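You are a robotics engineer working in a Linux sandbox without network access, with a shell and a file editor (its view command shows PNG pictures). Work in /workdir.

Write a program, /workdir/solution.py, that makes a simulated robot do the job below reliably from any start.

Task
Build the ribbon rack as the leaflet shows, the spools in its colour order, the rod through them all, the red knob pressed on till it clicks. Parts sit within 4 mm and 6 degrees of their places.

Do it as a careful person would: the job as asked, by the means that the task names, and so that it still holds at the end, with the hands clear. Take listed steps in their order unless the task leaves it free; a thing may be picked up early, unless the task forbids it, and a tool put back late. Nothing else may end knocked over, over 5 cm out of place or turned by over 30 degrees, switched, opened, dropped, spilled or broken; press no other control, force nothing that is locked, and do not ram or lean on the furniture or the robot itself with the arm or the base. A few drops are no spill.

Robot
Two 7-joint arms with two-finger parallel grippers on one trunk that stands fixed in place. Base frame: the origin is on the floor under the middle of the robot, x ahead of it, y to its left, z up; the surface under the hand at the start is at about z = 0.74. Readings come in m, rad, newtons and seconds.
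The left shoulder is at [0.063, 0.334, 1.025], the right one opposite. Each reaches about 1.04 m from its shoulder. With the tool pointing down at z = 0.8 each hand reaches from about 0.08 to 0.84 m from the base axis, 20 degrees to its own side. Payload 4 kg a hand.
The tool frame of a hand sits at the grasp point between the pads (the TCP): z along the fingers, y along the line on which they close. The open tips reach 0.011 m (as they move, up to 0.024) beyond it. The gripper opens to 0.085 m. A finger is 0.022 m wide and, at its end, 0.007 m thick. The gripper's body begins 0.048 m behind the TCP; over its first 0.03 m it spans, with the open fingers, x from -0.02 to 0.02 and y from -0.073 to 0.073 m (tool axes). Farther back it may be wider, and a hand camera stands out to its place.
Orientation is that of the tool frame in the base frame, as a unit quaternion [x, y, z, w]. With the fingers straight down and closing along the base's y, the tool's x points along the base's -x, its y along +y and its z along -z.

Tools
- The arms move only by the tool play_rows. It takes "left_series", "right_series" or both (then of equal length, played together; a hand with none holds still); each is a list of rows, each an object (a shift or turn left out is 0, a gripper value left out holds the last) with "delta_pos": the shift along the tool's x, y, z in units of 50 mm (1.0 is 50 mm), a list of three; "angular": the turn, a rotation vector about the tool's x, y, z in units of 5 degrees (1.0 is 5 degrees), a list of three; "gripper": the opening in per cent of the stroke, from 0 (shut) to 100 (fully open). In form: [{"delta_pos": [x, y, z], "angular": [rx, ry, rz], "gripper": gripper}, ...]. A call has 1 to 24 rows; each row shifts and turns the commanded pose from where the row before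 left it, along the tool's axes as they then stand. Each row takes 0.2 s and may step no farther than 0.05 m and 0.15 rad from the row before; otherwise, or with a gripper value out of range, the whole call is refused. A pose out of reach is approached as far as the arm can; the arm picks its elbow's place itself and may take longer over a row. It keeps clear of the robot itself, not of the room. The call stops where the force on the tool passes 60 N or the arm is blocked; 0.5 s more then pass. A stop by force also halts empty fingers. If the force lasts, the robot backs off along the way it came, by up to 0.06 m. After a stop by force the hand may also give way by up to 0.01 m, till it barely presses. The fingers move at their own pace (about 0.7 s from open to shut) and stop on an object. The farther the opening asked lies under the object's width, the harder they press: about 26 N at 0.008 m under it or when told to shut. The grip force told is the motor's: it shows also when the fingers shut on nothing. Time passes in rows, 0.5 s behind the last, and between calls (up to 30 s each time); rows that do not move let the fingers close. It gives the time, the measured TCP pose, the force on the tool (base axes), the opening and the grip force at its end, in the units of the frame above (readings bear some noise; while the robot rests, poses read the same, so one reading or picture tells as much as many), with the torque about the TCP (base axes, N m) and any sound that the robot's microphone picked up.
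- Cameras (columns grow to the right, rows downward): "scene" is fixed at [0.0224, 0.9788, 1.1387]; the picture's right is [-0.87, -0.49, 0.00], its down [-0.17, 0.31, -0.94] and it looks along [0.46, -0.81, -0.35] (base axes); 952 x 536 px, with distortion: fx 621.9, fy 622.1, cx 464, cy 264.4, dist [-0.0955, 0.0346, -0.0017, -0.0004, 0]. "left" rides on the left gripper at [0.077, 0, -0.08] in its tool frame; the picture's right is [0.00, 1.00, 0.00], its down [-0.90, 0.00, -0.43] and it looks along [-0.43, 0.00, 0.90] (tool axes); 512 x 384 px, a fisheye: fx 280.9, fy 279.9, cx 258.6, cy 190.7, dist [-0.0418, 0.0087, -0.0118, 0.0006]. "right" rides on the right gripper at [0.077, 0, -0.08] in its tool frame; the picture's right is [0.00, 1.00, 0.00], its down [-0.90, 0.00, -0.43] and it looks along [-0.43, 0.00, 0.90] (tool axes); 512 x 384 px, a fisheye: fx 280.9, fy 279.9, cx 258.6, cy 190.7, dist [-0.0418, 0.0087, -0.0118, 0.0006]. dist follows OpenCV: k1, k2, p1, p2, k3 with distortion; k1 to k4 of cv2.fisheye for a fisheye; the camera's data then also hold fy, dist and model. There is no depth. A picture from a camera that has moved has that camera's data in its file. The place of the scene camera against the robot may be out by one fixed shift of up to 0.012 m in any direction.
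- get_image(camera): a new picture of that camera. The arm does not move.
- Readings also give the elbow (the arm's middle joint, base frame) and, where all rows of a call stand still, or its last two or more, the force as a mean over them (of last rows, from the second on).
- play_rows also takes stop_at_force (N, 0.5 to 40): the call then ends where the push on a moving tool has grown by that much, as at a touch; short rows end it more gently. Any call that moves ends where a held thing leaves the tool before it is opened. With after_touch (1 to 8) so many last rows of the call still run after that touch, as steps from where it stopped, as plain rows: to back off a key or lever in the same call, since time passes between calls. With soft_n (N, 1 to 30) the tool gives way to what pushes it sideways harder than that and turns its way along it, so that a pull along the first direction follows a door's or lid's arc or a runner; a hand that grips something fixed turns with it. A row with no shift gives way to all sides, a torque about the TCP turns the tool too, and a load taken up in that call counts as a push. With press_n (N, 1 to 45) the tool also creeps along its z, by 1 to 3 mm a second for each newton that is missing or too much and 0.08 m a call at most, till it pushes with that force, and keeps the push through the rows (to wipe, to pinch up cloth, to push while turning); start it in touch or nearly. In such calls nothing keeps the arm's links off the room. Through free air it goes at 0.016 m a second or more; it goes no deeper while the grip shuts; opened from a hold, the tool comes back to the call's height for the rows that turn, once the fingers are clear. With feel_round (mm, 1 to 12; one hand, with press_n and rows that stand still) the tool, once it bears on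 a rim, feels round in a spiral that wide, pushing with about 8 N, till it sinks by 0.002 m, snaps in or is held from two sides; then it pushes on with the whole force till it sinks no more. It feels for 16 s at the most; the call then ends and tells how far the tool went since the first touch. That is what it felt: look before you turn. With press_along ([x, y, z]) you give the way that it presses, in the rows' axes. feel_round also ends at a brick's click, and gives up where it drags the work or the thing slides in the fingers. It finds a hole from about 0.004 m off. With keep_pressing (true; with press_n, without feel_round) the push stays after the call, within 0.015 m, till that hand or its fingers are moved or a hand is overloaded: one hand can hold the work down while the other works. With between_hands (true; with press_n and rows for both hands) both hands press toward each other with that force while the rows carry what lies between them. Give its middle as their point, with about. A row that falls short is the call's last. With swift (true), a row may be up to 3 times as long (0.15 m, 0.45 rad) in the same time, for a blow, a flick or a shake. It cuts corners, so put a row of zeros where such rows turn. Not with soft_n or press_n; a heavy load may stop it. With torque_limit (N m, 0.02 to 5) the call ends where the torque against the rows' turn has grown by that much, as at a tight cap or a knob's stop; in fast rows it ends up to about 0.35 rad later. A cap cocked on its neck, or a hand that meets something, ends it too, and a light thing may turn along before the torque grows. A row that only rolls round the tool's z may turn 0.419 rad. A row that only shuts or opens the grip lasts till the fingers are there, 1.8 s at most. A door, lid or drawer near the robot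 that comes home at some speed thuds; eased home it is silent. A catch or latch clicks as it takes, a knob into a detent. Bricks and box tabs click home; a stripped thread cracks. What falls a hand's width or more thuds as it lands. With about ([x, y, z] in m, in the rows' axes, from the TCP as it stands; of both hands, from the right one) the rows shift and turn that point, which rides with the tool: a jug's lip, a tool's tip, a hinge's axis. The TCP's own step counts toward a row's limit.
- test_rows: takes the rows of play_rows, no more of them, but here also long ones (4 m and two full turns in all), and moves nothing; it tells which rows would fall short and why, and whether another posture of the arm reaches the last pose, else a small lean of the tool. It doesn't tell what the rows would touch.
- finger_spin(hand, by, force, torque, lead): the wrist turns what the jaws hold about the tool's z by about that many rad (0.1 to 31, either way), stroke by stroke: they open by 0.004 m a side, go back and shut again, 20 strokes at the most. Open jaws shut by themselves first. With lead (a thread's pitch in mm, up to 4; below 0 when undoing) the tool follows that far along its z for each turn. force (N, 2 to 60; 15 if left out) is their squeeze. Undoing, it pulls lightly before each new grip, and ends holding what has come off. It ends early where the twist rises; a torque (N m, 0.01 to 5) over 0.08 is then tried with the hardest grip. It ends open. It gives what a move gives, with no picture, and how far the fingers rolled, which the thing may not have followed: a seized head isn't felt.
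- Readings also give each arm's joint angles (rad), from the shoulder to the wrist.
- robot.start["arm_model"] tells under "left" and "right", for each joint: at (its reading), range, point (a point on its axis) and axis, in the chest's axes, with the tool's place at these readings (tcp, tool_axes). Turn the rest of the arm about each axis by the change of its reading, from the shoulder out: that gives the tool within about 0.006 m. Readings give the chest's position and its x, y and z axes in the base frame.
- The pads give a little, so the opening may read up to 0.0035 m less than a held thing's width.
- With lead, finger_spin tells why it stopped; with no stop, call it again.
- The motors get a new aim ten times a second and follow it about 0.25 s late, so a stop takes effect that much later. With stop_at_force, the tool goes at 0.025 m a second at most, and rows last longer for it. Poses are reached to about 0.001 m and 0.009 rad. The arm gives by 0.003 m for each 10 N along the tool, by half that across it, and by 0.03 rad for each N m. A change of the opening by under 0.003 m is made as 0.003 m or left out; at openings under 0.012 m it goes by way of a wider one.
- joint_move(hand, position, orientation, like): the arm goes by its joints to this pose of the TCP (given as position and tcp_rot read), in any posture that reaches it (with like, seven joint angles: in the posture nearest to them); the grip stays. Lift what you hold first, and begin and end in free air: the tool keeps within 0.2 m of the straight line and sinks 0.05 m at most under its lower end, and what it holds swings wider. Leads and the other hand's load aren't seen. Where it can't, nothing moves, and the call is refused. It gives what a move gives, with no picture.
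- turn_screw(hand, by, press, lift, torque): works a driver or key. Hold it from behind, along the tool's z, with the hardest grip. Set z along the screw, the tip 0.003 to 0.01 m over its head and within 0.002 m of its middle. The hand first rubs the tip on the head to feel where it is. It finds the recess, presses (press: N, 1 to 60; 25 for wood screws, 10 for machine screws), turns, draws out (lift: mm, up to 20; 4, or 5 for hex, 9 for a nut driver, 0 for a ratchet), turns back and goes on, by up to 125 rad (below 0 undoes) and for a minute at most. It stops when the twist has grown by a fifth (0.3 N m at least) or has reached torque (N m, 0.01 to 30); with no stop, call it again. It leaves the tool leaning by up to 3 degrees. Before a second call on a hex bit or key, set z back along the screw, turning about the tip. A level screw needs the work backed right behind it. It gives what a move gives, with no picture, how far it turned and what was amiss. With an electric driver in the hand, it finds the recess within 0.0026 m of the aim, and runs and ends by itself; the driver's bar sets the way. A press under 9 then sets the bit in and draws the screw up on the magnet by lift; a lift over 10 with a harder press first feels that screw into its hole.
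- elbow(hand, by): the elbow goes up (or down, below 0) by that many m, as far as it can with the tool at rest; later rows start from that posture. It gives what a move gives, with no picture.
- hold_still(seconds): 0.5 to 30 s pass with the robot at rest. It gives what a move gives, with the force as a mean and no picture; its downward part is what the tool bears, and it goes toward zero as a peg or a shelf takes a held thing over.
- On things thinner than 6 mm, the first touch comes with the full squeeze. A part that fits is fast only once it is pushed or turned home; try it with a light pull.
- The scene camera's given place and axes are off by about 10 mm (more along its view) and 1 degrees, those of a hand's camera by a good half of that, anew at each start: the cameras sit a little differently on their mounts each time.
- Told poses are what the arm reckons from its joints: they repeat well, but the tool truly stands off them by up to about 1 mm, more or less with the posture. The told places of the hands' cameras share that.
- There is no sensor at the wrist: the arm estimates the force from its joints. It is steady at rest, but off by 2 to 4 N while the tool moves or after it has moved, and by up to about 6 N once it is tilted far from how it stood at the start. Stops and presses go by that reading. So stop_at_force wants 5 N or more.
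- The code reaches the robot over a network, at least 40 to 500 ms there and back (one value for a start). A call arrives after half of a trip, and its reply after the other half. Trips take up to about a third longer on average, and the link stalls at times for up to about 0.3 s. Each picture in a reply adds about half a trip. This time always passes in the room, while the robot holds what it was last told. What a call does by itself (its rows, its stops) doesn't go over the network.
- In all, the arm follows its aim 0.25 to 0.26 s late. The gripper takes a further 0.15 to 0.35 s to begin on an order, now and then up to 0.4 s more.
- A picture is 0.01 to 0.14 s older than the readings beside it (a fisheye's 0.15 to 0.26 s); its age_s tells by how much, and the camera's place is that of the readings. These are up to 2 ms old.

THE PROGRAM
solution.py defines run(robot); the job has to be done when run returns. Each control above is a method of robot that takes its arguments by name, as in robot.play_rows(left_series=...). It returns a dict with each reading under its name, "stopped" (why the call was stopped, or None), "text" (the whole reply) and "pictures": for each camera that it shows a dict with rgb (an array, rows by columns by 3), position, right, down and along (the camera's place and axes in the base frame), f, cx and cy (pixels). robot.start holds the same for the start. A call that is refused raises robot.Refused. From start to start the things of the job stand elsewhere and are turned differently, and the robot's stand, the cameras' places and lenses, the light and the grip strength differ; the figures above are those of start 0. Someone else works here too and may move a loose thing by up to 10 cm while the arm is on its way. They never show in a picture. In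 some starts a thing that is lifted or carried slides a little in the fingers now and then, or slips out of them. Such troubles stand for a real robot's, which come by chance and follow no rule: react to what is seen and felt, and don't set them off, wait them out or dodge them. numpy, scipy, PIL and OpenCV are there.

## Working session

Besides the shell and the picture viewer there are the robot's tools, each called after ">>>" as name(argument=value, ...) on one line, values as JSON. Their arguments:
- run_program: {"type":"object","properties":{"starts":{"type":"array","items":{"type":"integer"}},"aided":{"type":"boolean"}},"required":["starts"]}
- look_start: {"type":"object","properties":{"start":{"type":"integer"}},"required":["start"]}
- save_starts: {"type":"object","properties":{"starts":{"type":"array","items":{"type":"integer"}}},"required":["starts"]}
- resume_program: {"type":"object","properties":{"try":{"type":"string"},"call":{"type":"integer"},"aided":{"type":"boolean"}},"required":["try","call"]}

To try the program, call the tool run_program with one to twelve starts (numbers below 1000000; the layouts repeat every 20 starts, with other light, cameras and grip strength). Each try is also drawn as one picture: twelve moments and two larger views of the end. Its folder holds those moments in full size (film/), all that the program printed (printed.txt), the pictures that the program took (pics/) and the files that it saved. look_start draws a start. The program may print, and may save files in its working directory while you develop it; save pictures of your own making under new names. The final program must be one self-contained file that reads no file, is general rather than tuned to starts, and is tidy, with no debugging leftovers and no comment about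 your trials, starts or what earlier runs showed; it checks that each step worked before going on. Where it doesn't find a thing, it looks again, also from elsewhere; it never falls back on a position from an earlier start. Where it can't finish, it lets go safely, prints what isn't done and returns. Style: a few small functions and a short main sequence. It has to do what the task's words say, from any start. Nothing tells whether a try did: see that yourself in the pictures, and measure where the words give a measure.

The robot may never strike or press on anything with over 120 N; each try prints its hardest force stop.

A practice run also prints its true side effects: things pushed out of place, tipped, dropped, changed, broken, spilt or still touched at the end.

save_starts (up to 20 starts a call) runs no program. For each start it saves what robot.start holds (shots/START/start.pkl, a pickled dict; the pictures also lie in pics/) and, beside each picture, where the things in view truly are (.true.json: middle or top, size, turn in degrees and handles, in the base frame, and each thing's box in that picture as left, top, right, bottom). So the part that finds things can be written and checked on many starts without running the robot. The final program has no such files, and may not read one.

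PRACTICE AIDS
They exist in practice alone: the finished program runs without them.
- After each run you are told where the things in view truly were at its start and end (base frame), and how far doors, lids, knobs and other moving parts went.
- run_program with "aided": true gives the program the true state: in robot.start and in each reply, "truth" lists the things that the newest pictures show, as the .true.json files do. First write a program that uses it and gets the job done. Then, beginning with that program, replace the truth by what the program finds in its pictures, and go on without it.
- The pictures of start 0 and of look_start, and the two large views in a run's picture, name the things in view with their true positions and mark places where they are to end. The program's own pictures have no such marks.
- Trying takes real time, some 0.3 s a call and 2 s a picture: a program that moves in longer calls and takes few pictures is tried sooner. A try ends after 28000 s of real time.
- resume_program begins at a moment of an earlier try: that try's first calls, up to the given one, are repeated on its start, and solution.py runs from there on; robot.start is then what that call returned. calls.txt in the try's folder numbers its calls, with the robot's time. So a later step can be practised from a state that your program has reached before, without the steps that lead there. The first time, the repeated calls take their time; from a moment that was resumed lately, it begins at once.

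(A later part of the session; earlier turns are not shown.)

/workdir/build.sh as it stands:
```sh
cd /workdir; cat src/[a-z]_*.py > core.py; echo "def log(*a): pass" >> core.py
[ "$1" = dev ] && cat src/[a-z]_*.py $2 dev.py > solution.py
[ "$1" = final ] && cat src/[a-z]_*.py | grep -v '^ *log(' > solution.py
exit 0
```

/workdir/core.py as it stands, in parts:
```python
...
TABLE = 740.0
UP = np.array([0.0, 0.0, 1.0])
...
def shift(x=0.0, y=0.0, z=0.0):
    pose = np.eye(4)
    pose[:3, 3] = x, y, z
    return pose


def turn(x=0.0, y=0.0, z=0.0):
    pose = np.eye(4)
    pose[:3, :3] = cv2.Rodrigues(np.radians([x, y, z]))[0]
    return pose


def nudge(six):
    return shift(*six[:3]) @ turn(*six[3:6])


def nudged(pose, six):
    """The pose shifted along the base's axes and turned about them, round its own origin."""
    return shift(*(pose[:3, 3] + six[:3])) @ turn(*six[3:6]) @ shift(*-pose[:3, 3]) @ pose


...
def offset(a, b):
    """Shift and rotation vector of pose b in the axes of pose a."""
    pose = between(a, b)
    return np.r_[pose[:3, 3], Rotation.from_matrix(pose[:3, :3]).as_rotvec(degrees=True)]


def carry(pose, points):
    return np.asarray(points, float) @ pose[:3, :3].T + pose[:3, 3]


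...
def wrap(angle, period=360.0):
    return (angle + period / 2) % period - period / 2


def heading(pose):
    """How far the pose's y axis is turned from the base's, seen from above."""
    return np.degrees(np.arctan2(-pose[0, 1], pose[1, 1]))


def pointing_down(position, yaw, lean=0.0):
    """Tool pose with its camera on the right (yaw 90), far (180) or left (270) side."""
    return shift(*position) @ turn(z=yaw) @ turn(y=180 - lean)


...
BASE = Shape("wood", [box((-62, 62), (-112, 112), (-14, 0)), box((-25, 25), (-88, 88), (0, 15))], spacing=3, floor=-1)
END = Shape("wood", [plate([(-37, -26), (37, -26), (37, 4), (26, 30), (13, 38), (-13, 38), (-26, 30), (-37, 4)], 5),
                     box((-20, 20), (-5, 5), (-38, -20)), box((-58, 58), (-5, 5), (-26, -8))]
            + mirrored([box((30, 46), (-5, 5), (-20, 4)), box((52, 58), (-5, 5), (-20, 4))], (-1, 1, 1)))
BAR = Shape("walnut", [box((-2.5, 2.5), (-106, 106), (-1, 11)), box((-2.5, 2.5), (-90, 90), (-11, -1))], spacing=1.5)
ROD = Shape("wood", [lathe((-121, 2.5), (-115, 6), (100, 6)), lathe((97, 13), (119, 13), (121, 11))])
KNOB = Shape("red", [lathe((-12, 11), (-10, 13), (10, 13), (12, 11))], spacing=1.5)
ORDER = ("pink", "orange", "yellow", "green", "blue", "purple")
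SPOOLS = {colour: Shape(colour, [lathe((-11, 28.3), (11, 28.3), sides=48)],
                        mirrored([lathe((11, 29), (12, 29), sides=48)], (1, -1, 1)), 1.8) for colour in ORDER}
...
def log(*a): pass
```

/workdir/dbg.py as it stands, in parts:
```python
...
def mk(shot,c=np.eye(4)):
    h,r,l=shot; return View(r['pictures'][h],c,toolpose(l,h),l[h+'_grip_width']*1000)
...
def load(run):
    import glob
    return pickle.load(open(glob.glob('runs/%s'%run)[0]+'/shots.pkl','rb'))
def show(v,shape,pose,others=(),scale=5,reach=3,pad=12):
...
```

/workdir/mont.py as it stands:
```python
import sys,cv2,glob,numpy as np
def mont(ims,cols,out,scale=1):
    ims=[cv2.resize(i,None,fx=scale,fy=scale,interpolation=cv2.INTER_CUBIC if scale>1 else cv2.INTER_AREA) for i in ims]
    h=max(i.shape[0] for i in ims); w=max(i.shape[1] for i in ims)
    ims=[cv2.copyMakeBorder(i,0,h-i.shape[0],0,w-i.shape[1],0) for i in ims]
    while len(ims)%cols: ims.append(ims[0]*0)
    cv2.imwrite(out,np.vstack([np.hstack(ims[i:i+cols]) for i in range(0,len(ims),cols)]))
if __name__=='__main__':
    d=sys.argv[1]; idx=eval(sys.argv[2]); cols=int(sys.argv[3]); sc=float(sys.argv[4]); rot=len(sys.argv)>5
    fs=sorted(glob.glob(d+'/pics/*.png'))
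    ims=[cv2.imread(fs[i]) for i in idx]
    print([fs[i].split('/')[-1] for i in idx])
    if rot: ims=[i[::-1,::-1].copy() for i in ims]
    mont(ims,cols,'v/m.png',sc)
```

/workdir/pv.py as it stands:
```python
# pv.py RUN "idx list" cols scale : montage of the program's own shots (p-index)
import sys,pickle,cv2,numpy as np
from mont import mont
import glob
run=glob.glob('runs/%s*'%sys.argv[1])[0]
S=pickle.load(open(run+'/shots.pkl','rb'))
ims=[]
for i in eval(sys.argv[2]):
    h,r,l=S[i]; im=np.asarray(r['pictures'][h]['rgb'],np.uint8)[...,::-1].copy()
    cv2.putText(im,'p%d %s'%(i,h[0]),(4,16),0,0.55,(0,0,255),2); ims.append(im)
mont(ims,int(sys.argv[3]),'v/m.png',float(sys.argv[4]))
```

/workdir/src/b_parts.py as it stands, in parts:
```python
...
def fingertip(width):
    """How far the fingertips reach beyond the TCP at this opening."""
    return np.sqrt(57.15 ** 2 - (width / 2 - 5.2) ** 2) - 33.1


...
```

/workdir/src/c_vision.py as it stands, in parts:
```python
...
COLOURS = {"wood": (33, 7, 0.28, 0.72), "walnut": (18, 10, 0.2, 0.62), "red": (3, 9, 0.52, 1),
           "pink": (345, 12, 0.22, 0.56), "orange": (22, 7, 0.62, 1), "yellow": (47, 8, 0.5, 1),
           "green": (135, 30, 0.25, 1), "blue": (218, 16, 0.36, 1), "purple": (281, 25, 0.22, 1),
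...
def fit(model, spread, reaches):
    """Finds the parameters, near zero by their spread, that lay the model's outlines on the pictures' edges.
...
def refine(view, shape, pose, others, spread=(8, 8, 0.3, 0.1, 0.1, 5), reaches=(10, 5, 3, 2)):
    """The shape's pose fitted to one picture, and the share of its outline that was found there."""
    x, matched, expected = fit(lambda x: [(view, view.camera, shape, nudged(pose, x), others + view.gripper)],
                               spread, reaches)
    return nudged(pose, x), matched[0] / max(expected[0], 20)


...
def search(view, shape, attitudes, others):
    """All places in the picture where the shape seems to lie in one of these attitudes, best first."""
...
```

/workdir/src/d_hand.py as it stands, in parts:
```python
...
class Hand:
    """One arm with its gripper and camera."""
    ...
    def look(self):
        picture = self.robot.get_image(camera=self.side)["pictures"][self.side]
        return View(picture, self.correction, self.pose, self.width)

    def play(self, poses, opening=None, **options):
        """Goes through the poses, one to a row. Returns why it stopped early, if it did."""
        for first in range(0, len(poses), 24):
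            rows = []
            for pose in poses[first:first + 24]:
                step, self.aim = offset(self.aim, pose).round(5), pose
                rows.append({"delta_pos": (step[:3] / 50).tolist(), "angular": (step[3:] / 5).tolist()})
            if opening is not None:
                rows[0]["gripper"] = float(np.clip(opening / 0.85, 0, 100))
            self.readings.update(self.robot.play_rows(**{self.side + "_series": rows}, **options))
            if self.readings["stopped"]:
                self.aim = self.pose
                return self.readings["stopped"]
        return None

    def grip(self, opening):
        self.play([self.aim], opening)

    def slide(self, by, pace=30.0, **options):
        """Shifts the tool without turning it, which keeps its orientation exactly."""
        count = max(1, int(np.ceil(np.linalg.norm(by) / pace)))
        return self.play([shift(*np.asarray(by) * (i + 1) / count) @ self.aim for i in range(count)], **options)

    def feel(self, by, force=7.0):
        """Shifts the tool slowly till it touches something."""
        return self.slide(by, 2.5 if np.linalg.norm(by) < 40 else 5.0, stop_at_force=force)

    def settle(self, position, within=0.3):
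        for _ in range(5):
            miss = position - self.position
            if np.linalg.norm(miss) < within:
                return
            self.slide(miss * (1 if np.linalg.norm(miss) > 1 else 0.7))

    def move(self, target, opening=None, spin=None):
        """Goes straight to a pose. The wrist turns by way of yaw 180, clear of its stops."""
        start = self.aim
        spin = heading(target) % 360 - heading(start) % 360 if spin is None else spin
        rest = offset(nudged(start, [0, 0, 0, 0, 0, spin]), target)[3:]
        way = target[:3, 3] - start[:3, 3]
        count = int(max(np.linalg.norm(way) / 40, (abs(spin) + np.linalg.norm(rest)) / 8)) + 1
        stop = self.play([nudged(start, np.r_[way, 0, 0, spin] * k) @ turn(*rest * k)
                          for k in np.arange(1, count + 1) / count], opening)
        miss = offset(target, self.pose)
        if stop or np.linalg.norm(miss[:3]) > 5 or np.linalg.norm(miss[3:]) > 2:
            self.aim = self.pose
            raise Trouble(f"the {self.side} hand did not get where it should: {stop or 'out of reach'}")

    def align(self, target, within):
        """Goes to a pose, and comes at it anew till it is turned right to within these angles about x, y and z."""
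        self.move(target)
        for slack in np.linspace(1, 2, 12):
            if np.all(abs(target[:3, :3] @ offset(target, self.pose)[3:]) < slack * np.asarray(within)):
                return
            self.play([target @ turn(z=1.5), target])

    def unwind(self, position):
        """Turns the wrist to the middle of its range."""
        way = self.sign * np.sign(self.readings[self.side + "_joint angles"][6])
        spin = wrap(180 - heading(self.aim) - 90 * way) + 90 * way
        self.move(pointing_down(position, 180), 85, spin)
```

View /workdir/v/m.png

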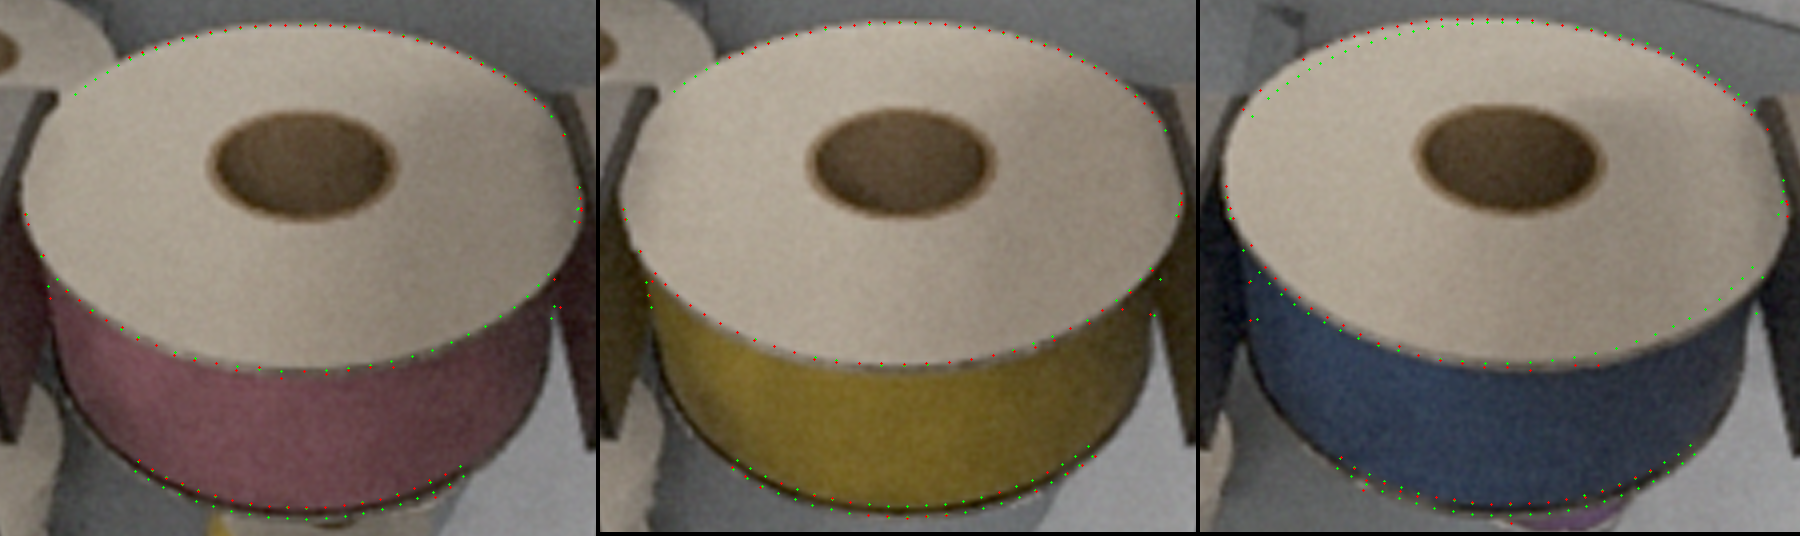

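```bash
cd /workdir && sed -i 's/"pink": (345, 12, 0.22, 0.56)/"pink": (344, 12, 0.22, 0.7)/' src/c_vision.py && python - <<'EOF'
s=open('src/d_hand.py').read()
s=s.replace('''            if self.readings["stopped"]:
                self.aim = self.pose
                return''','''            if self.readings["stopped"]:
                self.aim = shift(*self.position - self.aim[:3, 3]) @ self.aim if options else self.pose
                return''')
s=s.replace('''            if np.all(abs(target[:3, :3] @ offset(target, self.pose)[3:]) < slack * np.asarray(within)):
                return
''','''            miss = offset(target, self.pose)
            if np.all(abs(target[:3, :3] @ miss[3:]) < slack * np.asarray(within)):
                return
            self.aim = target @ nudge(0.3 * miss)
''')
s=s.replace('''        start = self.aim
        spin =''','''        start = self.aim = shift(*self.position - self.aim[:3, 3]) @ self.aim
        spin =''')
open('src/d_hand.py','w').write(s)
EOF
cat > src/e_task.py <<'EOF'


# ---------------------------------------------------------------- the work

DECK, AXLE = TABLE + 14, 30.0


class Part:
    def __init__(self, name, shape, hand, stored, grasp, width, place, lookouts=()):
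        self.name, self.shape, self.hand, self.stored = name, shape, hand, stored
        self.grasp, self.width, self.place, self.lookouts = grasp, width, place, lookouts
        self.pose = self.grip = None
        self.done = False


def pinch(point, yaw, width, depth, lean=0.0):
    """The tool pose whose fingertips reach this far past the point."""
    return pointing_down(point, yaw, lean) @ shift(z=depth - fingertip(width))


def level(pose, period=180.0):
    return shift(*pose[:3, 3]) @ turn(z=wrap(heading(pose), period))


class Bench:
    def __init__(self, robot):
        readings = dict(robot.start)
        self.left, self.right = left, right = Hand(robot, "left", readings), Hand(robot, "right", readings)
        self.base = None
        self.ends = [Part(f"{side} end", END, left, 44, pinch((0, 0, 38), 180, 10, 33), 10, shift(0, y, 26),
                          [((20, -200, 90), 180)])
                     for side, y in (("right", -96), ("left", 96))]
        self.spools = [Part(f"{colour} spool", SPOOLS[colour], right, 35, pinch((0, 0, 0), 270, 58, 12), 58,
                            shift(0, 72.5 - 29 * i, AXLE)) for i, colour in enumerate(ORDER)]
        self.bars = [Part(f"{side} bar", BAR, left, 17, pinch((0, 16, 11), 270, 5, 14), 5, shift(x, 0, 19),
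                          [((50, -170, 70), 180)])
                     for side, x in (("far", 49), ("near", -49))]
        self.rod = Part("rod", ROD, left, 24, pinch((0, 113, 0), 270, 26, 10, 20), 26, shift(0, 4, AXLE),
                        [((100, -140, 75), 270), ((-100, -140, 75), 270)])
        self.knob = Part("knob", KNOB, right, 25, pinch((0, -3, 0), 90, 26, 7, 20), 26, shift(0, -114, AXLE))
        self.parts = self.ends + self.spools + self.bars + [self.rod, self.knob]

    def other(self, hand):
        return self.right if hand is self.left else self.left

    def where(self, part):
        if part.grip is not None:
            return part.hand.pose @ part.grip
        return self.base @ part.place if part.done else part.pose

    def things(self, but=None):
        things = [(p.shape, self.where(p)) for p in self.parts if p is not but and p.pose is not None]
        return things + ([(BASE, self.base)] if but is not BASE and self.base is not None else [])

    def park(self, hand):
        y = 80 if self.base is None else self.base[1, 3]
        rise(hand, TABLE + 160)
        hand.move(pointing_down((490, y + 290 * hand.sign, TABLE + 290), 180))


def rise(hand, height):
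    if hand.position[2] < height - 3:
        hand.slide((height - hand.position[2]) * UP)


def calibrate(bench, hand):
    views = [hand.look()]
    base = level(search(views[0], BASE, [shift(z=DECK)], [])[0][2])
    base[2, 3] = DECK
    for yaw, x, y, z in ((180, 0, -110 * hand.sign, 170), (110, -20, -30, 150), (180, -30, 0, 120), (270, 40, 0, 130), (270, -60, 40, 150)):
        hand.move(pointing_down(base[:3, 3] + (x, y, z), yaw))
        views.append(hand.look())

    def model(x):
        return [(v, shift(*x[12 + 3 * i:15 + 3 * i]) @ v.told @ nudge(x), BASE, nudged(base, x[6:]), v.gripper)
                for i, v in enumerate(views)]

    x, matched, expected = fit(model, [6, 6, 6, 0.7, 0.7, 0.7, 9, 9, 0.05, 0.05, 0.05, 3] + [0.3] * 3 * len(views),
                               (20, 20, 12, 6, 3, 2, 2))
    hand.correction, bench.base = nudge(x), level(nudged(base, x[6:]))
    log('calib', hand.side, x[:6], matched, expected, bench.base)
    bench.park(hand)


def survey(bench, hand):
    view = hand.look()
    for shape, parts in itertools.groupby([p for p in bench.parts if p.hand is hand], lambda p: p.shape):
        parts = list(parts)
        found = search(view, shape, [shift(z=TABLE + parts[0].stored)], bench.things())[:len(parts)]
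        found.sort(key=lambda f: f[2][1, 3] if shape is END else -f[2][0, 3])
        for part, (overlap, share, pose) in zip(parts, found):
            pose[2, 3] = TABLE + part.stored
            part.pose = level(pose, 360 if shape is ROD else 90 if shape is KNOB else 180)
            log('survey', part.name, overlap, share, part.pose)


def sight_base(bench, hand):
    view = hand.look()
    pose, share = refine(view, BASE, bench.base, bench.things(BASE), (5, 5, 0.03, 0.03, 0.03, 3), (6, 3, 2, 2))
    log('base', hand.side, share, offset(bench.base, pose), pose)
    bench.base = level(pose)


def pick(bench, part):
    hand = part.hand
    rise(hand, TABLE + 130)
    opening = part.width + (14 if part.width > 20 else 22)
    above = shift(z=max(60, TABLE + 125 - (part.pose @ part.grasp)[2, 3]))
    hand.move(above @ part.pose @ part.grasp, 85)
    for height in (45, 0):
        pose, share = refine(hand.look(), part.shape, part.pose, bench.things(part))
        log('pick', part.name, share, offset(part.pose, pose), pose)
        part.pose = level(pose, 360)
        if height:
            hand.move(shift(z=height) @ part.pose @ part.grasp, opening)
    target = (part.pose @ part.grasp)[:3, 3]
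    hand.settle(target + 42 * UP, 0.5)
    stop = hand.feel(target - hand.position)
    hand.grip(0)
    part.grip = np.linalg.inv(part.grasp)
    log('gripped', stop, hand.width, offset(part.pose @ part.grasp, hand.pose))
    hand.slide(20 * UP, 8)


def measure(bench, part):
    """Finds how the part sits in the fingers and where the base stands, in the same pictures."""
    hand, helper = part.hand, bench.other(part.hand)
    views = [hand.look()]
    for position, yaw in part.lookouts:
        helper.move(pointing_down(carry(bench.where(part), position), yaw), 85)
        views.append(helper.look())
    grippers = [views[0].gripper + view.gripper for view in views]
    around_part, around_base = bench.things(part), bench.things(BASE)

    def model(x):
        cameras = [views[0].camera] + [shift(*x[12:]) @ view.camera for view in views[1:]]
        things = [(part.shape, hand.pose @ nudge(x) @ part.grip, around_part), (BASE, nudged(bench.base, x[6:]), around_base)]
        return [(view, camera, shape, pose, around + fingers)
                for shape, pose, around in things for view, camera, fingers in zip(views, cameras, grippers)]

    x, matched, expected = fit(model, (3, 0.6, 3, 0.3, 4, 1, 5, 5, 0.03, 0.03, 0.03, 3, 0.7, 0.7, 0.5), (12, 8, 5, 3, 2, 2))
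    part.grip, bench.base = nudge(x) @ part.grip, level(nudged(bench.base, x[6:]))
    log('measure', part.name, x[:6], x[[6, 7, 11]], x[12:], matched, expected, bench.where(part))
    if part.lookouts:
        bench.park(helper)


def tool_for(bench, part, away=(0, 0, 0)):
    return bench.base @ shift(*away) @ part.place @ np.linalg.inv(part.grip)


def astray(bench, part):
    """How far the part is from its place, in the rack's axes."""
    return offset(bench.base @ part.place, bench.where(part))


def bring(bench, part, away, point=(0, 0, 0)):
    """Shifts the held part till this point of it lies so far from its place."""
    hand = part.hand
    goal = hand.position + carry(bench.base @ shift(*away) @ part.place, point) - carry(bench.where(part), point)
    hand.slide(goal - hand.position, 15)
    hand.settle(goal)


def set_in(bench, part, height, clear, within):
    hand = part.hand
    pick(bench, part)
    rise(hand, tool_for(bench, part, (0, 0, height))[2, 3])
    if part.shape is END:
        hand.move(tool_for(bench, part, (0, 150 - part.place[1, 3], height)))
        measure(bench, part)
        hand.move(tool_for(bench, part, (-35, 0, height)))
        sight_base(bench, hand)
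    else:
        hand.move(tool_for(bench, part, (0, 0, height)))
        measure(bench, part)
    hand.align(tool_for(bench, part, (0, 0, height)), within)
    bring(bench, part, (0, 0, clear))
    log('above', astray(bench, part))
    stop = hand.feel(-(clear + 3) * UP)
    log('down', bool(stop), astray(bench, part))
    hand.look()
    hand.grip(part.width + 7)
    part.grip, part.done = None, True
    hand.slide(50 * UP, 15)
    pose, share = refine(hand.look(), part.shape, bench.where(part), bench.things(part), (2, 2, 2, 2, 2, 2), (6, 3, 2))
    log('placed', part.name, bench.where(part), share, offset(bench.where(part), pose))


def thread_rod(bench):
    rod, hand = bench.rod, bench.left
    pick(bench, rod)
    rise(hand, TABLE + 90)
    hand.move(tool_for(bench, rod, (0, 250, 30)))
    hand.move(tool_for(bench, rod, (0, 250, 0)))
    measure(bench, rod)
    hand.align(tool_for(bench, rod, (0, 245, 0)), (0.2, 2, 0.2))
    bring(bench, rod, (0, 224, 0), (0, -121, 0))
    bench.right.move(pointing_down(bench.base[:3, 3] + (-20, -100, 140), 180))
    for y in (195, 100, 25, 0):
        stop = hand.feel(bench.base[:3, 1] * (y - astray(bench, rod)[1]))
        log('rod', bool(stop), astray(bench, rod), bench.where(rod))
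        sight_base(bench, bench.right)
    hand.look()


def press_knob(bench):
    knob, hand = bench.knob, bench.right
    pick(bench, knob)
    rise(hand, TABLE + 110)
    hand.move(tool_for(bench, knob, (0, -30, 55)))
    hand.move(tool_for(bench, knob, (0, -30, 0)))
    measure(bench, knob)
    hand.align(tool_for(bench, knob, (0, -30, 0)), (1, 1, 1))
    bring(bench, knob, (0, -22, 0), (0, 12, 0))
    stop = hand.feel(bench.base[:3, 1] * 28)
    log('knob', bool(stop), astray(bench, knob), bench.where(knob))
    hand.look()
    stop = hand.feel(bench.base[:3, 1] * 14, 30)
    log('knob', bool(stop), astray(bench, knob), bench.where(knob))
    hand.look()
    stop = hand.feel(bench.base[:3, 1] * -6, 6)
    log('pull', bool(stop), astray(bench, knob), bench.where(knob))
    for hand in (bench.right, bench.left):
        hand.grip(40)
        bench.park(hand)


def run(robot):
    bench = Bench(robot)
    for hand in (bench.right, bench.left):
        hand.unwind((490, 80 + 290 * hand.sign, TABLE + 320))
    for hand in (bench.right, bench.left):
        calibrate(bench, hand)
        survey(bench, hand)
    for part in bench.ends:
        set_in(bench, part, 45, 16, (0.4, 0.4, 0.3))
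    bench.park(bench.left)
    for part in bench.spools:
        set_in(bench, part, 70, 25, (1, 1, 1))
    bench.park(bench.right)
    for part in bench.bars:
        set_in(bench, part, 65, 26, (0.3, 1, 0.15))
    thread_rod(bench)
    press_knob(bench)
EOF
sh build.sh dev; python -c "import solution"
```

```text
(no output)
```

>>> run_program(starts=[2], aided=true)

```text
start 2: the program ran to its end; ended at 525 s after 381 calls; force stops 0; side effects: none; picture: runs/007_start2/film.png
truly, at the start (base frame, m): ribbon rack base middle [0.425, 0.02, 0.754], turned -87.0 degrees; rack end middle [0.487, 0.352, 0.784], turned -98.0 degrees; guide bar middle [0.389, 0.315, 0.757], turned -98.0 degrees; rack end middle [0.473, 0.253, 0.784], turned -98.0 degrees; guide bar middle [0.345, 0.321, 0.757], turned -98.0 degrees; pink ribbon spool middle [0.353, -0.237, 0.775], turned 169.0 degrees; orange ribbon spool middle [0.462, -0.197, 0.775], turned 169.0 degrees; yellow ribbon spool middle [0.439, -0.315, 0.775], turned 169.0 degrees; green ribbon spool middle [0.364, -0.178, 0.775], turned 169.0 degrees; blue ribbon spool middle [0.33, -0.355, 0.775], turned 169.0 degrees; purple ribbon spool middle [0.451, -0.256, 0.775], turned 169.0 degrees; spool rod middle [0.298, 0.328, 0.764], turned -112.0 degrees; red end knob middle [0.294, -0.195, 0.765], turned 80.0 degrees; white ribbon spool middle [0.341, -0.296, 0.775], turned 169.0 degrees; ribbon spool board middle [0.376, -0.272, 0.75], turned -101.0 degrees; ribbon rack leaflet middle [0.7, 0.016, 0.873], turned -85.0 degrees
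truly, at the end (base frame, m): ribbon rack base middle [0.429, 0.019, 0.754], turned -86.0 degrees; rack end middle [0.423, 0.114, 0.78], turned -86.0 degrees; guide bar middle [0.478, 0.022, 0.773], turned -86.0 degrees; rack end middle [0.436, -0.077, 0.78], turned -86.0 degrees; guide bar middle [0.38, 0.015, 0.773], turned -86.0 degrees; pink ribbon spool middle [0.425, 0.091, 0.783], turned -176.0 degrees; orange ribbon spool middle [0.427, 0.062, 0.783], turned -176.0 degrees; yellow ribbon spool middle [0.429, 0.034, 0.783], turned -176.0 degrees; green ribbon spool middle [0.431, 0.005, 0.783], turned -176.0 degrees; blue ribbon spool middle [0.433, -0.024, 0.783], turned -176.0 degrees; purple ribbon spool middle [0.435, -0.054, 0.783], turned -176.0 degrees; spool rod middle [0.428, 0.025, 0.783], turned 4.0 degrees; red end knob middle [0.294, -0.195, 0.765], turned 47.0 degrees; white ribbon spool middle [0.341, -0.296, 0.775], turned 169.0 degrees; rack parts board middle [0.41, 0.312, 0.75], turned -98.0 degrees; ribbon spool board middle [0.376, -0.272, 0.75], turned -101.0 degrees
```

```bash
cd /workdir && grep -v -e survey -e ' pick ' -e above runs/007_start2/log.txt | cut -c1-200; tail -12 runs/007_start2/trace.txt | cut -c1-330
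```

```text
#13 p5 calib right [3.99 1.95 -7.28 0.38 0.19 -0.18] [115 157 217 230 215 162] [116 157 218 230 216 162] <424.6 19.5 754.0 h2.96>{ribbon ra [425, 20, 754] y-87.0 t0}
#26 p12 calib left [1.53 -0.93 -0.97 -0.11 -0.95 0.06] [115 118 175 230 219 209] [115 118 175 230 219 209] <425.1 18.9 754.0 h2.65>{ribbon ra [425, 20, 754] y-87.0 t0}
#39 p15 gripped None 9.90 [0.27 -1.02 1 -0.01 -0.11 -0.19]
#45 p17 measure right end [0.02 1.93 -2.83 0.08 0.22 -0.09] [-0.38 0.53 0.13] [0.06 -0.09 -0.49] [116 146 84 147] [126 165 89 147] <418.7 166.8 827.8 h2.73>{rack end [419, 169, 826] y-87.0 t0}
#48 p18 base left 1.00 [0.03 -1.33 -0 0 -0 -0.17] <424.8 18.1 754.0 h2.62>{ribbon ra [425, 20, 754] y-87.0 t0}
#56 p18 down True [-0.24 0.32 1.99 -0.03 -0.1 0.11]
#60 p20 placed right end <429.2 -77.8 780.0 h2.62>{rack end [429, -75, 780] y-87.0 t0} 0.85 [-0.36 0.52 0.72 -0.14 0.13 -0.37]
#71 p22 gripped None 9.90 [0.09 -0.08 -0.69 -0.11 0.01 -0.39]
#77 p24 measure left end [-0.24 2.06 -0.84 0.11 -0.06 0.05] [-0.74 1.35 -0] [-0.59 -0.07 -0.18] [96 150 69 113] [117 165 69 113] <418.7 165.4 826.0 h2.70>{rack end [420, 168, 825] y-87.0 t0}
#80 p25 base left 0.99 [0.49 -1.04 -0 0 -0 0.05] <424.6 18.4 754.0 h2.66>{ribbon ra [425, 20, 754] y-87.0 t0}
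#88 p25 down True [0.66 -0.5 13.29 -0.02 -0.4 0.04]
#92 p27 placed left end <420.2 114.3 780.0 h2.66>{rack end [420, 116, 780] y-87.0 t0} 0.77 [-0.25 0.15 0.38 -0.01 0.12 -0.18]
#101 p29 gripped None 57.80 [-0.78 0.18 0.51 0.01 0.16 -0.02]
#105 p30 measure pink spool [0.7 -0.22 -0.59 0.01 0.78 0.22] [0.16 0.01 0.27] [0 0 0] [84 54] [143 55] <421.0 90.2 854.4 h2.37>{pink ribb [421, 91, 854] y-178.0 t90}
#113 p30 down False [0.34 -0.75 -0.58 -0.2 -0.13 -0.08]
#117 p32 placed pink spool <421.1 90.8 784.0 h2.94>{pink ribb [422, 91, 783] y-177.0 t90} 0.66 [0.56 -0.7 0.22 0.17 0.01 0.64]
#129 p34 gripped None 57.80 [0.44 -0.24 -0.43 -0.1 -0.23 0.08]
#133 p35 measure orange spool [0.73 -0.84 -1.77 0.03 -0.27 -0.51] [-0.08 -0.01 0.08] [0 0 0] [88 67] [148 67] <422.3 62.1 854.7 h3.26>{orange ri [423, 62, 852] y175.0 t90}
#141 p35 down True [-0.39 -0.06 1.81 -0.27 -0.13 0.25]
#145 p37 placed orange spool <422.4 61.8 784.0 h3.02>{orange ri [424, 62, 783] y-177.0 t90} 0.91 [0.42 -0.91 -0.61 -0.11 0.16 -0.42]
#153 p39 gripped None 57.80 [-0.55 0.26 0.43 -0.09 -0.07 0.07]
#157 p40 measure yellow spool [1 -0.82 -0.8 0.03 -0.07 0.02] [-0.42 -0.02 -0.11] [0 0 0] [83 127] [148 127] <423.9 33.6 854.1 h2.73>{yellow ri [424, 34, 854] y180.0 t90}
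#162 p40 down False [0.32 0.59 -0.46 0.09 -0.14 -0.26]
#166 p42 placed yellow spool <423.6 32.9 784.0 h2.91>{yellow ri [425, 34, 783] y-177.0 t90} 0.91 [0.81 -0.09 -1.22 -0.12 0.12 -0.03]
#178 p44 gripped None 57.80 [0.07 0.33 0.35 -0.01 -0.16 0.46]
#182 p45 measure green spool [-0.48 -0.54 -0.27 0.02 0.5 -0] [0.01 -0.08 -0.03] [0 0 0] [96 113] [144 113] <425.7 3.5 853.7 h2.92>{green rib [426, 4, 854] y-176.0 t90}
#190 p45 down False [0.14 -0.54 -0.59 0.01 -0.13 -0.12]
#194 p47 placed green spool <425.0 3.8 784.0 h2.88>{green rib [427, 4, 783] y-177.0 t90} 0.89 [1.02 -0.05 -0.9 0.08 0.2 0.1]
#203 p49 gripped None 57.80 [0.32 0.33 -0.95 0.06 -0.25 0.03]
#207 p50 measure blue spool [-0.66 -0.22 0.41 0.01 0.49 0.01] [0.16 0.01 -0.06] [0 0 0] [82 116] [142 116] <425.6 -25.6 852.8 h2.91>{blue ribb [426, -25, 852] y178.0 t90}
#215 p50 down False [0.11 -0.16 -0.37 -0.08 -0.06 0.09]
#219 p52 placed blue spool <426.6 -25.1 784.0 h2.82>{blue ribb [428, -24, 783] y-177.0 t90} 0.78 [0.46 -0.54 -1.19 -0.84 0.22 -0.22]
#231 p54 gripped None 57.80 [-0.08 1.01 -0.07 -0.01 -0.16 0.19]
#235 p55 measure purple spool [-0.13 -0.83 -0.35 0.03 0.85 0.35] [-0.24 -0.01 -0.03] [0 0 0] [80 100] [141 100] <427.6 -54.2 853.2 h2.41>{purple ri [428, -53, 853] y-174.0 t90}
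#243 p55 down True [-0.15 0.55 0.08 -0.04 0.13 0.11]
#247 p57 placed purple spool <427.7 -54.1 784.0 h2.79>{purple ri [429, -54, 783] y-177.0 t90} 0.74 [0.78 -1.22 -0.54 -0.12 0.13 -0.05]
#260 p59 gripped None 5.30 [-0.92 0.14 -0.99 0.08 -0.09 -0.28]
#266 p61 measure far bar [-0.21 0.61 -2.3 -0.02 0.58 0.19] [0.61 -0.58 -0.18] [0.1 0.01 -0.04] [203 77 140 7] [213 106 146 7] <475.5 22.3 839.3 h2.89>{guide bar [475, 24, 837] y-87.0 t0}
#276 p61 down True [-0.16 -0.4 3.13 0.26 -0.01 -0.04]
#280 p63 placed far bar <473.8 20.0 773.0 h2.61>{guide bar [473, 21, 773] y-87.0 t0} 0.92 [-0.12 -0.08 -0.48 -0.65 -0.02 0.23]
#290 p65 gripped None 5.00 [-0.2 0.41 -1.15 -0.26 -0.23 -0.1]
#296 p67 measure near bar [-0.97 0.54 -0.92 -0 0.88 0.16] [0.07 -0.13 0.03] [0.71 -0.28 -0.16] [196 117 83 61] [213 134 84 65] <376.5 14.6 839.6 h2.43>{guide bar [376, 16, 838] y-87.0 t0}
#306 p67 down True [-0.01 -0.5 1.69 0.15 0.09 -0.05]
#310 p69 placed near bar <376.0 15.3 773.0 h2.64>{guide bar [376, 16, 773] y-87.0 t0} 0.97 [-0.21 -0.38 -0.58 -0.89 0.18 0.16]
#321 p71 gripped None 25.70 [0.42 0.19 0.34 -0.35 -0.15 -0.04]
#330 p74 measure rod [0.08 -0.23 -1.69 0.02 0.04 0.2] [-0.87 -2.09 -0.18] [0.68 -0.24 -0.07] [65 97 62 0 6 3] [68 132 117 0 7 6] <412.4 272.1 786.0 h2.55>{spool rod [412, 273, 785] y5.0 t90}
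#341 p74 rod False [0.56 194.51 0.46 0.09 -0.14 0.08] <416.1 213.9 784.5 h2.54>{spool rod [416, 214, 784] y7.0 t90}
#342 p75 base right 0.98 [-0.03 2.66 0 0 -0 0.5] <423.9 18.2 754.0 h2.96>{ribbon ra [425, 19, 754] y-87.0 t0}
#343 p75 rod False [1.02 101.05 0.19 -0.07 -0.14 -0.43] <419.5 123.1 784.2 h2.54>{spool rod [420, 124, 783] y4.0 t90}
#344 p76 base right 0.98 [-0.01 -0.04 0 0 -0 -0] <423.9 18.1 754.0 h2.96>{ribbon ra [425, 19, 754] y-87.0 t0}
#345 p76 rod False [1.27 24.47 0.65 -0 -0.08 -0.51] <423.7 46.6 784.7 h2.44>{spool rod [424, 47, 784] y5.0 t90}
#346 p77 base right 0.97 [0.03 0.07 0 0 -0 -0.08] <423.9 18.2 754.0 h2.88>{ribbon ra [425, 19, 754] y-87.0 t0}
#347 p77 rod False [0.88 0.29 1.15 -0 -0.08 -0.44] <424.6 22.5 785.2 h2.44>{spool rod [425, 23, 784] y5.0 t90}
#348 p78 base right 0.98 [0.04 0.02 0 -0 0 0] <423.9 18.2 754.0 h2.89>{ribbon ra [425, 19, 754] y-87.0 t0}
#358 p81 gripped None 0.00 [-14.81 -0.19 -39.65 -1.07 0.39 -0.34]
#363 p82 measure knob [0 0 0 0 0 0] [-0.46 -0.02 -0.13] [0 0 0] [0 8] [0 12] <429.0 -125.3 784.1 h3.30>{rack end [430, -77, 780] y-87.0 t0}
#371 p82 knob True [0.49 -9.96 -0.29 -0.43 0.79 0.26] <429.9 -105.6 783.7 h3.02>{rack end [430, -77, 780] y-87.0 t0}
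#373 p83 knob False [1.21 -3.79 -0.2 -1.17 0.98 -0.2] <430.4 -99.4 783.8 h2.56>{rack end [430, -76, 780] y-87.0 t1}
#375 p84 pull False [1.14 -5.83 -0.12 -0.59 0.96 0.29] <430.4 -101.4 783.9 h3.05>{rack end [430, -77, 780] y-87.0 t0}
370 t505.0 r [431.5 -126.1 799.6] [0.714, -0.678, -0.13, -0.114] F[-1.7, -1.9, -2.2] w0.0  
371 t507.4 r [430.6 -114.1 799.3] [0.714, -0.679, -0.128, -0.112] F[-2.1, -3.2, -1.0] w0.0 {'stop_at_force': 7.0} ["stopped in row 8 (right hand): the force on the tool changed by as much as was asked; the commanded pose now lies on the row's line, as far along as the tool got"]
372 picture p83 right
373 t509.7 r [431 -107.7 799.5] [0.712, -0.683, -0.124, -0.107] F[-1.9, -14.1, 1.4] w0.0 {'stop_at_force': 30} 
374 picture p84 right
375 t511.5 r [431.1 -109.9 799.5] [0.714, -0.679, -0.128, -0.11] F[-1.5, -5.7, 0.5] w0.0 {'stop_at_force': 6} 
376 t512.9 r [430.1 -106 800.3] [0.713, -0.679, -0.131, -0.116] F[-0.3, -1.6, -3.3] w0.0399  
377 t514.5 r [431.4 -106.2 899.7] [0.713, -0.679, -0.129, -0.116] F[0.1, -1.0, -3.4] w0.0399  
378 t518.0 r [492.7 -271 1029.7] [1.0, 0.004, -0.007, 0.002] F[-0.1, 1.7, -2.4] w0.0399  
379 t519.4 l [419.8 141.3 796] [0.681, 0.712, -0.119, 0.126] F[-0.5, 1.6, -1.6] w0.0403  
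380 t521.0 l [419.7 140.7 900.5] [0.681, 0.712, -0.119, 0.127] F[0.5, 1.9, 0.5] w0.0403  
381 t524.9 l [489.8 308.4 1030.2] [1.0, 0.0, 0.003, 0.0] F[-0.7, -0.3, -1.6] w0.0403  
```

View /workdir/runs/007_start2/film.png

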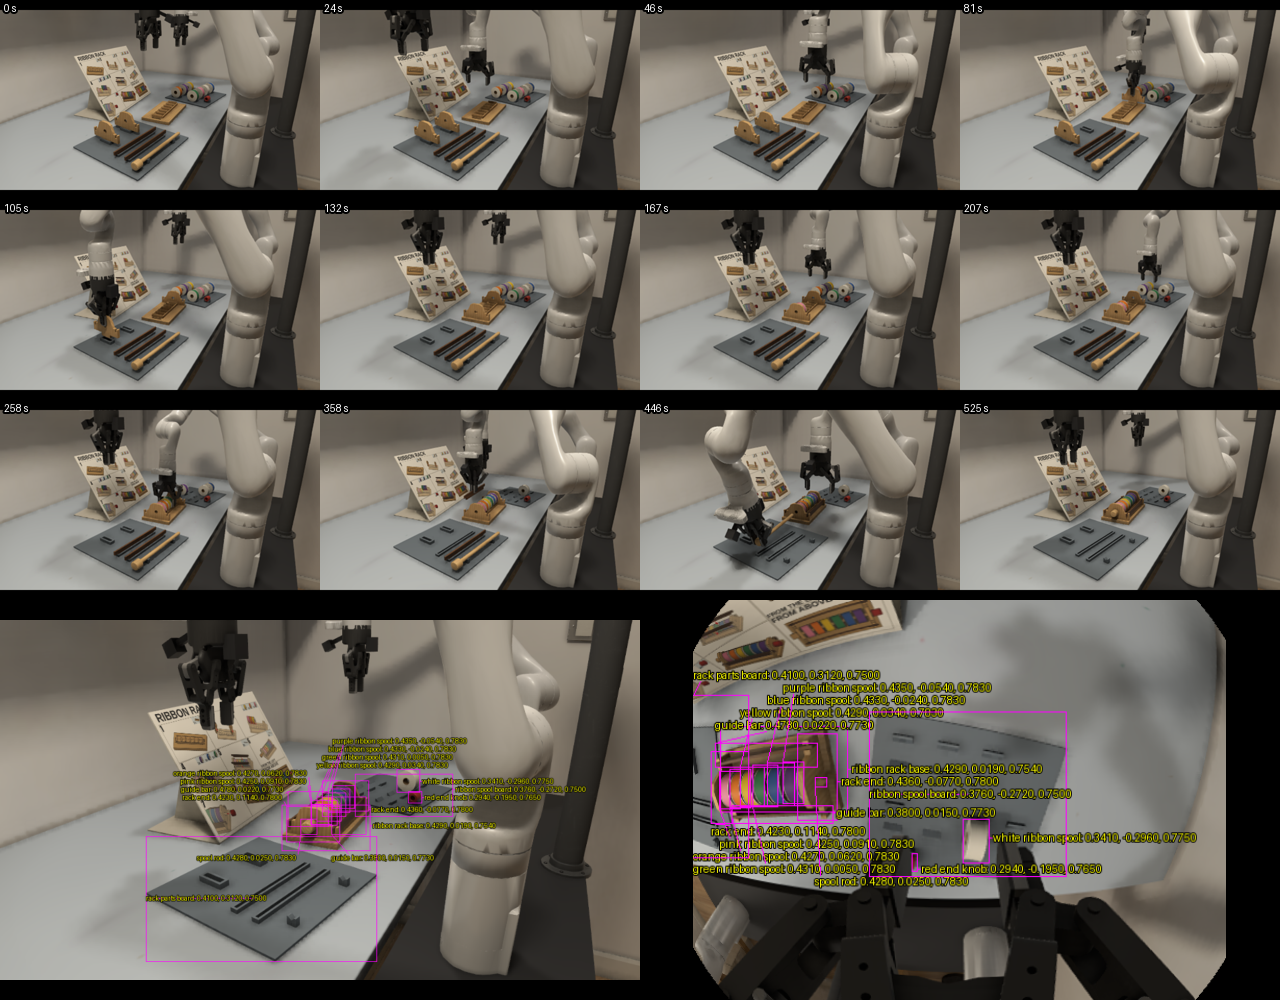

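```bash
cd /workdir && sed -n 349,360p runs/007_start2/trace.txt | cut -c1-330; cat > t6.py <<'EOF'
from dbg import *
S=load('007_start2')
cr=nudge([3.99,1.95,-7.28,0.38,0.19,-0.18]); cl=nudge([1.53,-0.93,-0.97,-0.11,-0.95,0.06])
ims=[]
v=mk(S[16],cl); G=v.tool@np.linalg.inv(pinch((0,0,38),180,10,33)); ims.append(show(v,END,G,scale=3,pad=30,reach=8))
w=mk(S[17],cr); ims.append(show(w,END,G,v.gripper,scale=5,pad=10,reach=4))
v=mk(S[60],cl); G=v.tool@np.linalg.inv(pinch((0,16,11),270,5,14)); ims.append(show(v,BAR,G,scale=2,pad=40,reach=8))
v=mk(S[72],cl); G=v.tool@np.linalg.inv(pinch((0,113,0),270,26,10,20)); ims.append(show(v,ROD,G,scale=4,pad=20,reach=8))
mont(ims,4,'v/m.png',0.8)
EOF
python t6.py
```

```text
349 picture p79 left
350 t479.6 r [290.6 -204.1 865.4] [-0.604, 0.778, 0.106, 0.135] F[-0.9, -1.4, -1.5] w0.0851  
351 picture p80 right
352 t485.8 r [292.8 -201.7 826.6] [-0.626, 0.76, 0.113, 0.131] F[-1.3, -1.4, -1.5] w0.0399  
353 picture p81 right
354 t487.1 r [292.9 -201.7 826.6] [-0.626, 0.76, 0.113, 0.131] F[-1.2, -1.3, -1.7] w0.0399  ['right hand out of reach, approached as far as the arm can: row 1 (row 1: joint 4, 7 at its end (1 is at the shoulder); short by 0.005 m and 0.0 rad)']
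355 t488.2 r [293 -201.6 823] [-0.626, 0.76, 0.113, 0.131] F[-0.1, -0.7, -1.1] w0.0399  
356 t489.3 r [291.8 -201.4 822.9] [-0.63, 0.758, 0.114, 0.127] F[-1.5, -2.2, -2.3] w0.0399  
357 t490.3 r [291.7 -201.3 822.9] [-0.63, 0.758, 0.115, 0.126] F[-1.8, -2.2, -2.1] w0.0399 {'stop_at_force': 7.0} ['right hand out of reach, approached as far as the arm can: row 1 (row 1: joint 4, 7 at its end (1 is at the shoulder); short by 0.006 m and 0.0 rad)']
358 t491.8 r [291.8 -201.3 822.9] [-0.63, 0.758, 0.115, 0.126] F[-1.7, -2.3, -2.4] w0.0  
359 t493.9 r [292.5 -201 842.1] [-0.63, 0.758, 0.115, 0.126] F[-1.0, -1.4, -0.8] w0.0  
360 t495.0 r [292.1 -200.5 850.3] [-0.63, 0.758, 0.114, 0.127] F[-1.8, -0.7, -2.8] w0.0  
```

View /workdir/v/m.png

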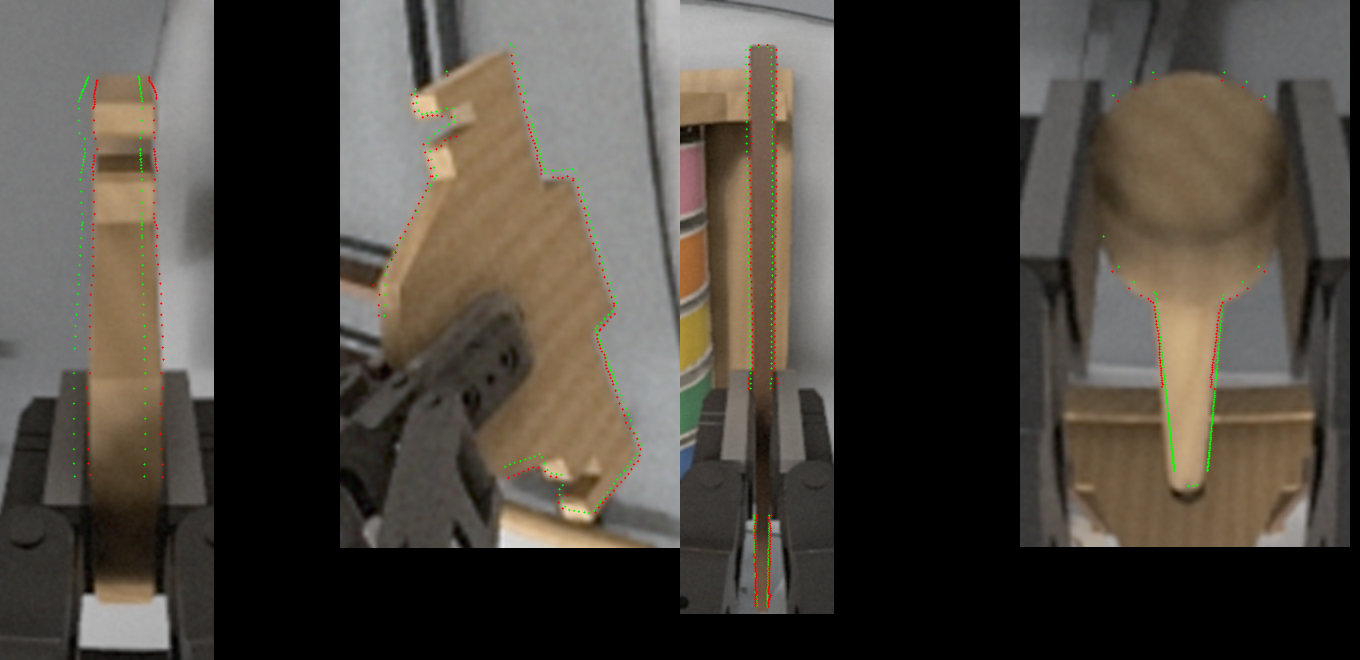

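```bash
cd /workdir && cat > ik.py <<'EOF'
from dbg import *
from scipy.optimize import least_squares
import json,glob
st=pickle.load(open('shots/0/start.pkl','rb'))
AM=st['arm_model']
def fk(side,q):
    m=AM[side]; T=np.eye(4); P=[]
    for j,a in zip(m['joints'],q):
        p=np.array(j['point'])*1000; P.append(carry(shift(0,0,1024.8)@T,p))
        T=T@shift(*p)@turn(*np.degrees(a-j['at'])*np.array(j['axis']))@shift(*-p)
    E=shift(*np.array(m['tcp'])*1000); E[:3,:3]=np.array(m['tool_axes']).T
    return shift(0,0,1024.8)@T@E,np.array(P)
def truth(k):
    T={}
    for f in glob.glob('shots/%d/pics/*.true.json'%k):
        d=json.load(open(f))
        for t in (d if isinstance(d,list) else d['things']): T[(t['name'],tuple(t['centre']))]=t
    return list(T.values())
if __name__=='__main__':
    print(json.dumps(AM['right'])[:1500])
    S=load('007_start2')
    for i in (6,28,29,80,81,82):
        l=S[i][2]; q=l['right_joint angles']; print(i,q,l['right_elbow'],l['right_position'])
    for i in (14,58,70,71,72,79):
        l=S[i][2]; q=l['left_joint angles']; print(i,q,l['left_elbow'],l['left_position'])
EOF
python ik.py; python pv.py 007_start2 "[81,26,83]" 3 1.25
```

```text
{"at": [0.15376, 0.37437, -0.55659, 1.32662, 0.19583, 1.49348, 2.44695], "range": [[-3.05433, 3.05433], [-2.19911, 2.19911], [-3.05433, 3.05433], [0.03491, 2.53073], [-3.05433, 3.05433], [-2.04204, 2.04204], [-3.05433, 3.05433]], "point": [[0.06, -0.33, -0.1284], [0.0608, -0.3353, 0.0], [0.1378, -0.3298, 0.1958], [0.2099, -0.3132, 0.3929], [0.3658, -0.1754, 0.3782], [0.4469, -0.1078, 0.3701], [0.447, -0.1076, 0.2027]], "axis": [[0.0, 0.0, 1.0], [-0.1532, 0.9882, 0.0], [-0.3613, -0.056, -0.9308], [-0.616, 0.7637, 0.1932], [-0.7666, -0.6376, 0.0762], [-0.6395, 0.7688, -0.0009], [-0.0014, 0.0, 1.0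]], "slides": [false, false, false, false, false, false, false], "tcp": [0.4472, -0.1076, 0.0606], "tool_axes": [[-1.0, 0.0009, -0.0014], [0.0009, 1.0, 0.0], [0.0014, 0.0, -1.0]]}
6 [-0.333, 0.401, -0.688, 1.506, 0.258, 1.332, -0.384] [0.2089, -0.3889, 1.4139] [0.4898, -0.2711, 1.0301]
28 [-0.426, 0.468, -0.96, 2.199, 0.572, 0.744, 0.459] [0.2249, -0.4139, 1.403] [0.3508, -0.237, 0.8647]
29 [-0.318, 0.541, -0.833, 2.246, 0.7, 0.63, 0.354] [0.2601, -0.4041, 1.3881] [0.3519, -0.2379, 0.8274]
80 [-0.265, 0.194, -0.431, 2.513, -0.665, 0.389, -1.363] [0.134, -0.3559, 1.4382] [0.2906, -0.2041, 0.8654]
81 [-0.679, 0.611, -1.093, 2.531, 1.047, 0.258, -3.061] [0.2389, -0.4859, 1.3728] [0.2928, -0.2017, 0.8266]
82 [-0.421, 0.918, -1.025, 2.012, 0.796, 0.586, -2.534] [0.359, -0.4728, 1.2848] [0.4298, -0.1339, 0.7996]
14 [0.215, 0.48, 0.038, 1.847, -0.023, 0.822, -0.026] [0.251, 0.2939, 1.3979] [0.4741, 0.2507, 0.8728]
58 [0.312, 0.342, 0.401, 2.155, -0.211, 0.681, -1.206] [0.199, 0.291, 1.4201] [0.3914, 0.33, 0.8654]
70 [-0.335, 0.424, 0.461, 2.142, -0.487, 0.97, -0.297] [0.2238, 0.3941, 1.407] [0.3141, 0.4426, 0.8632]
71 [-0.379, 0.524, 0.415, 2.183, -0.574, 0.85, -0.195] [0.2549, 0.4139, 1.3878] [0.3143, 0.4423, 0.822]
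72 [-0.188, 0.627, 0.368, 2.087, -0.78, 0.796, -0.459] [0.3031, 0.3819, 1.3641] [0.4073, 0.389, 0.7969]
79 [0.379, 0.595, 0.201, 2.131, -0.986, 0.546, -0.946] [0.2819, 0.2468, 1.372] [0.4198, 0.1394, 0.7963]
```

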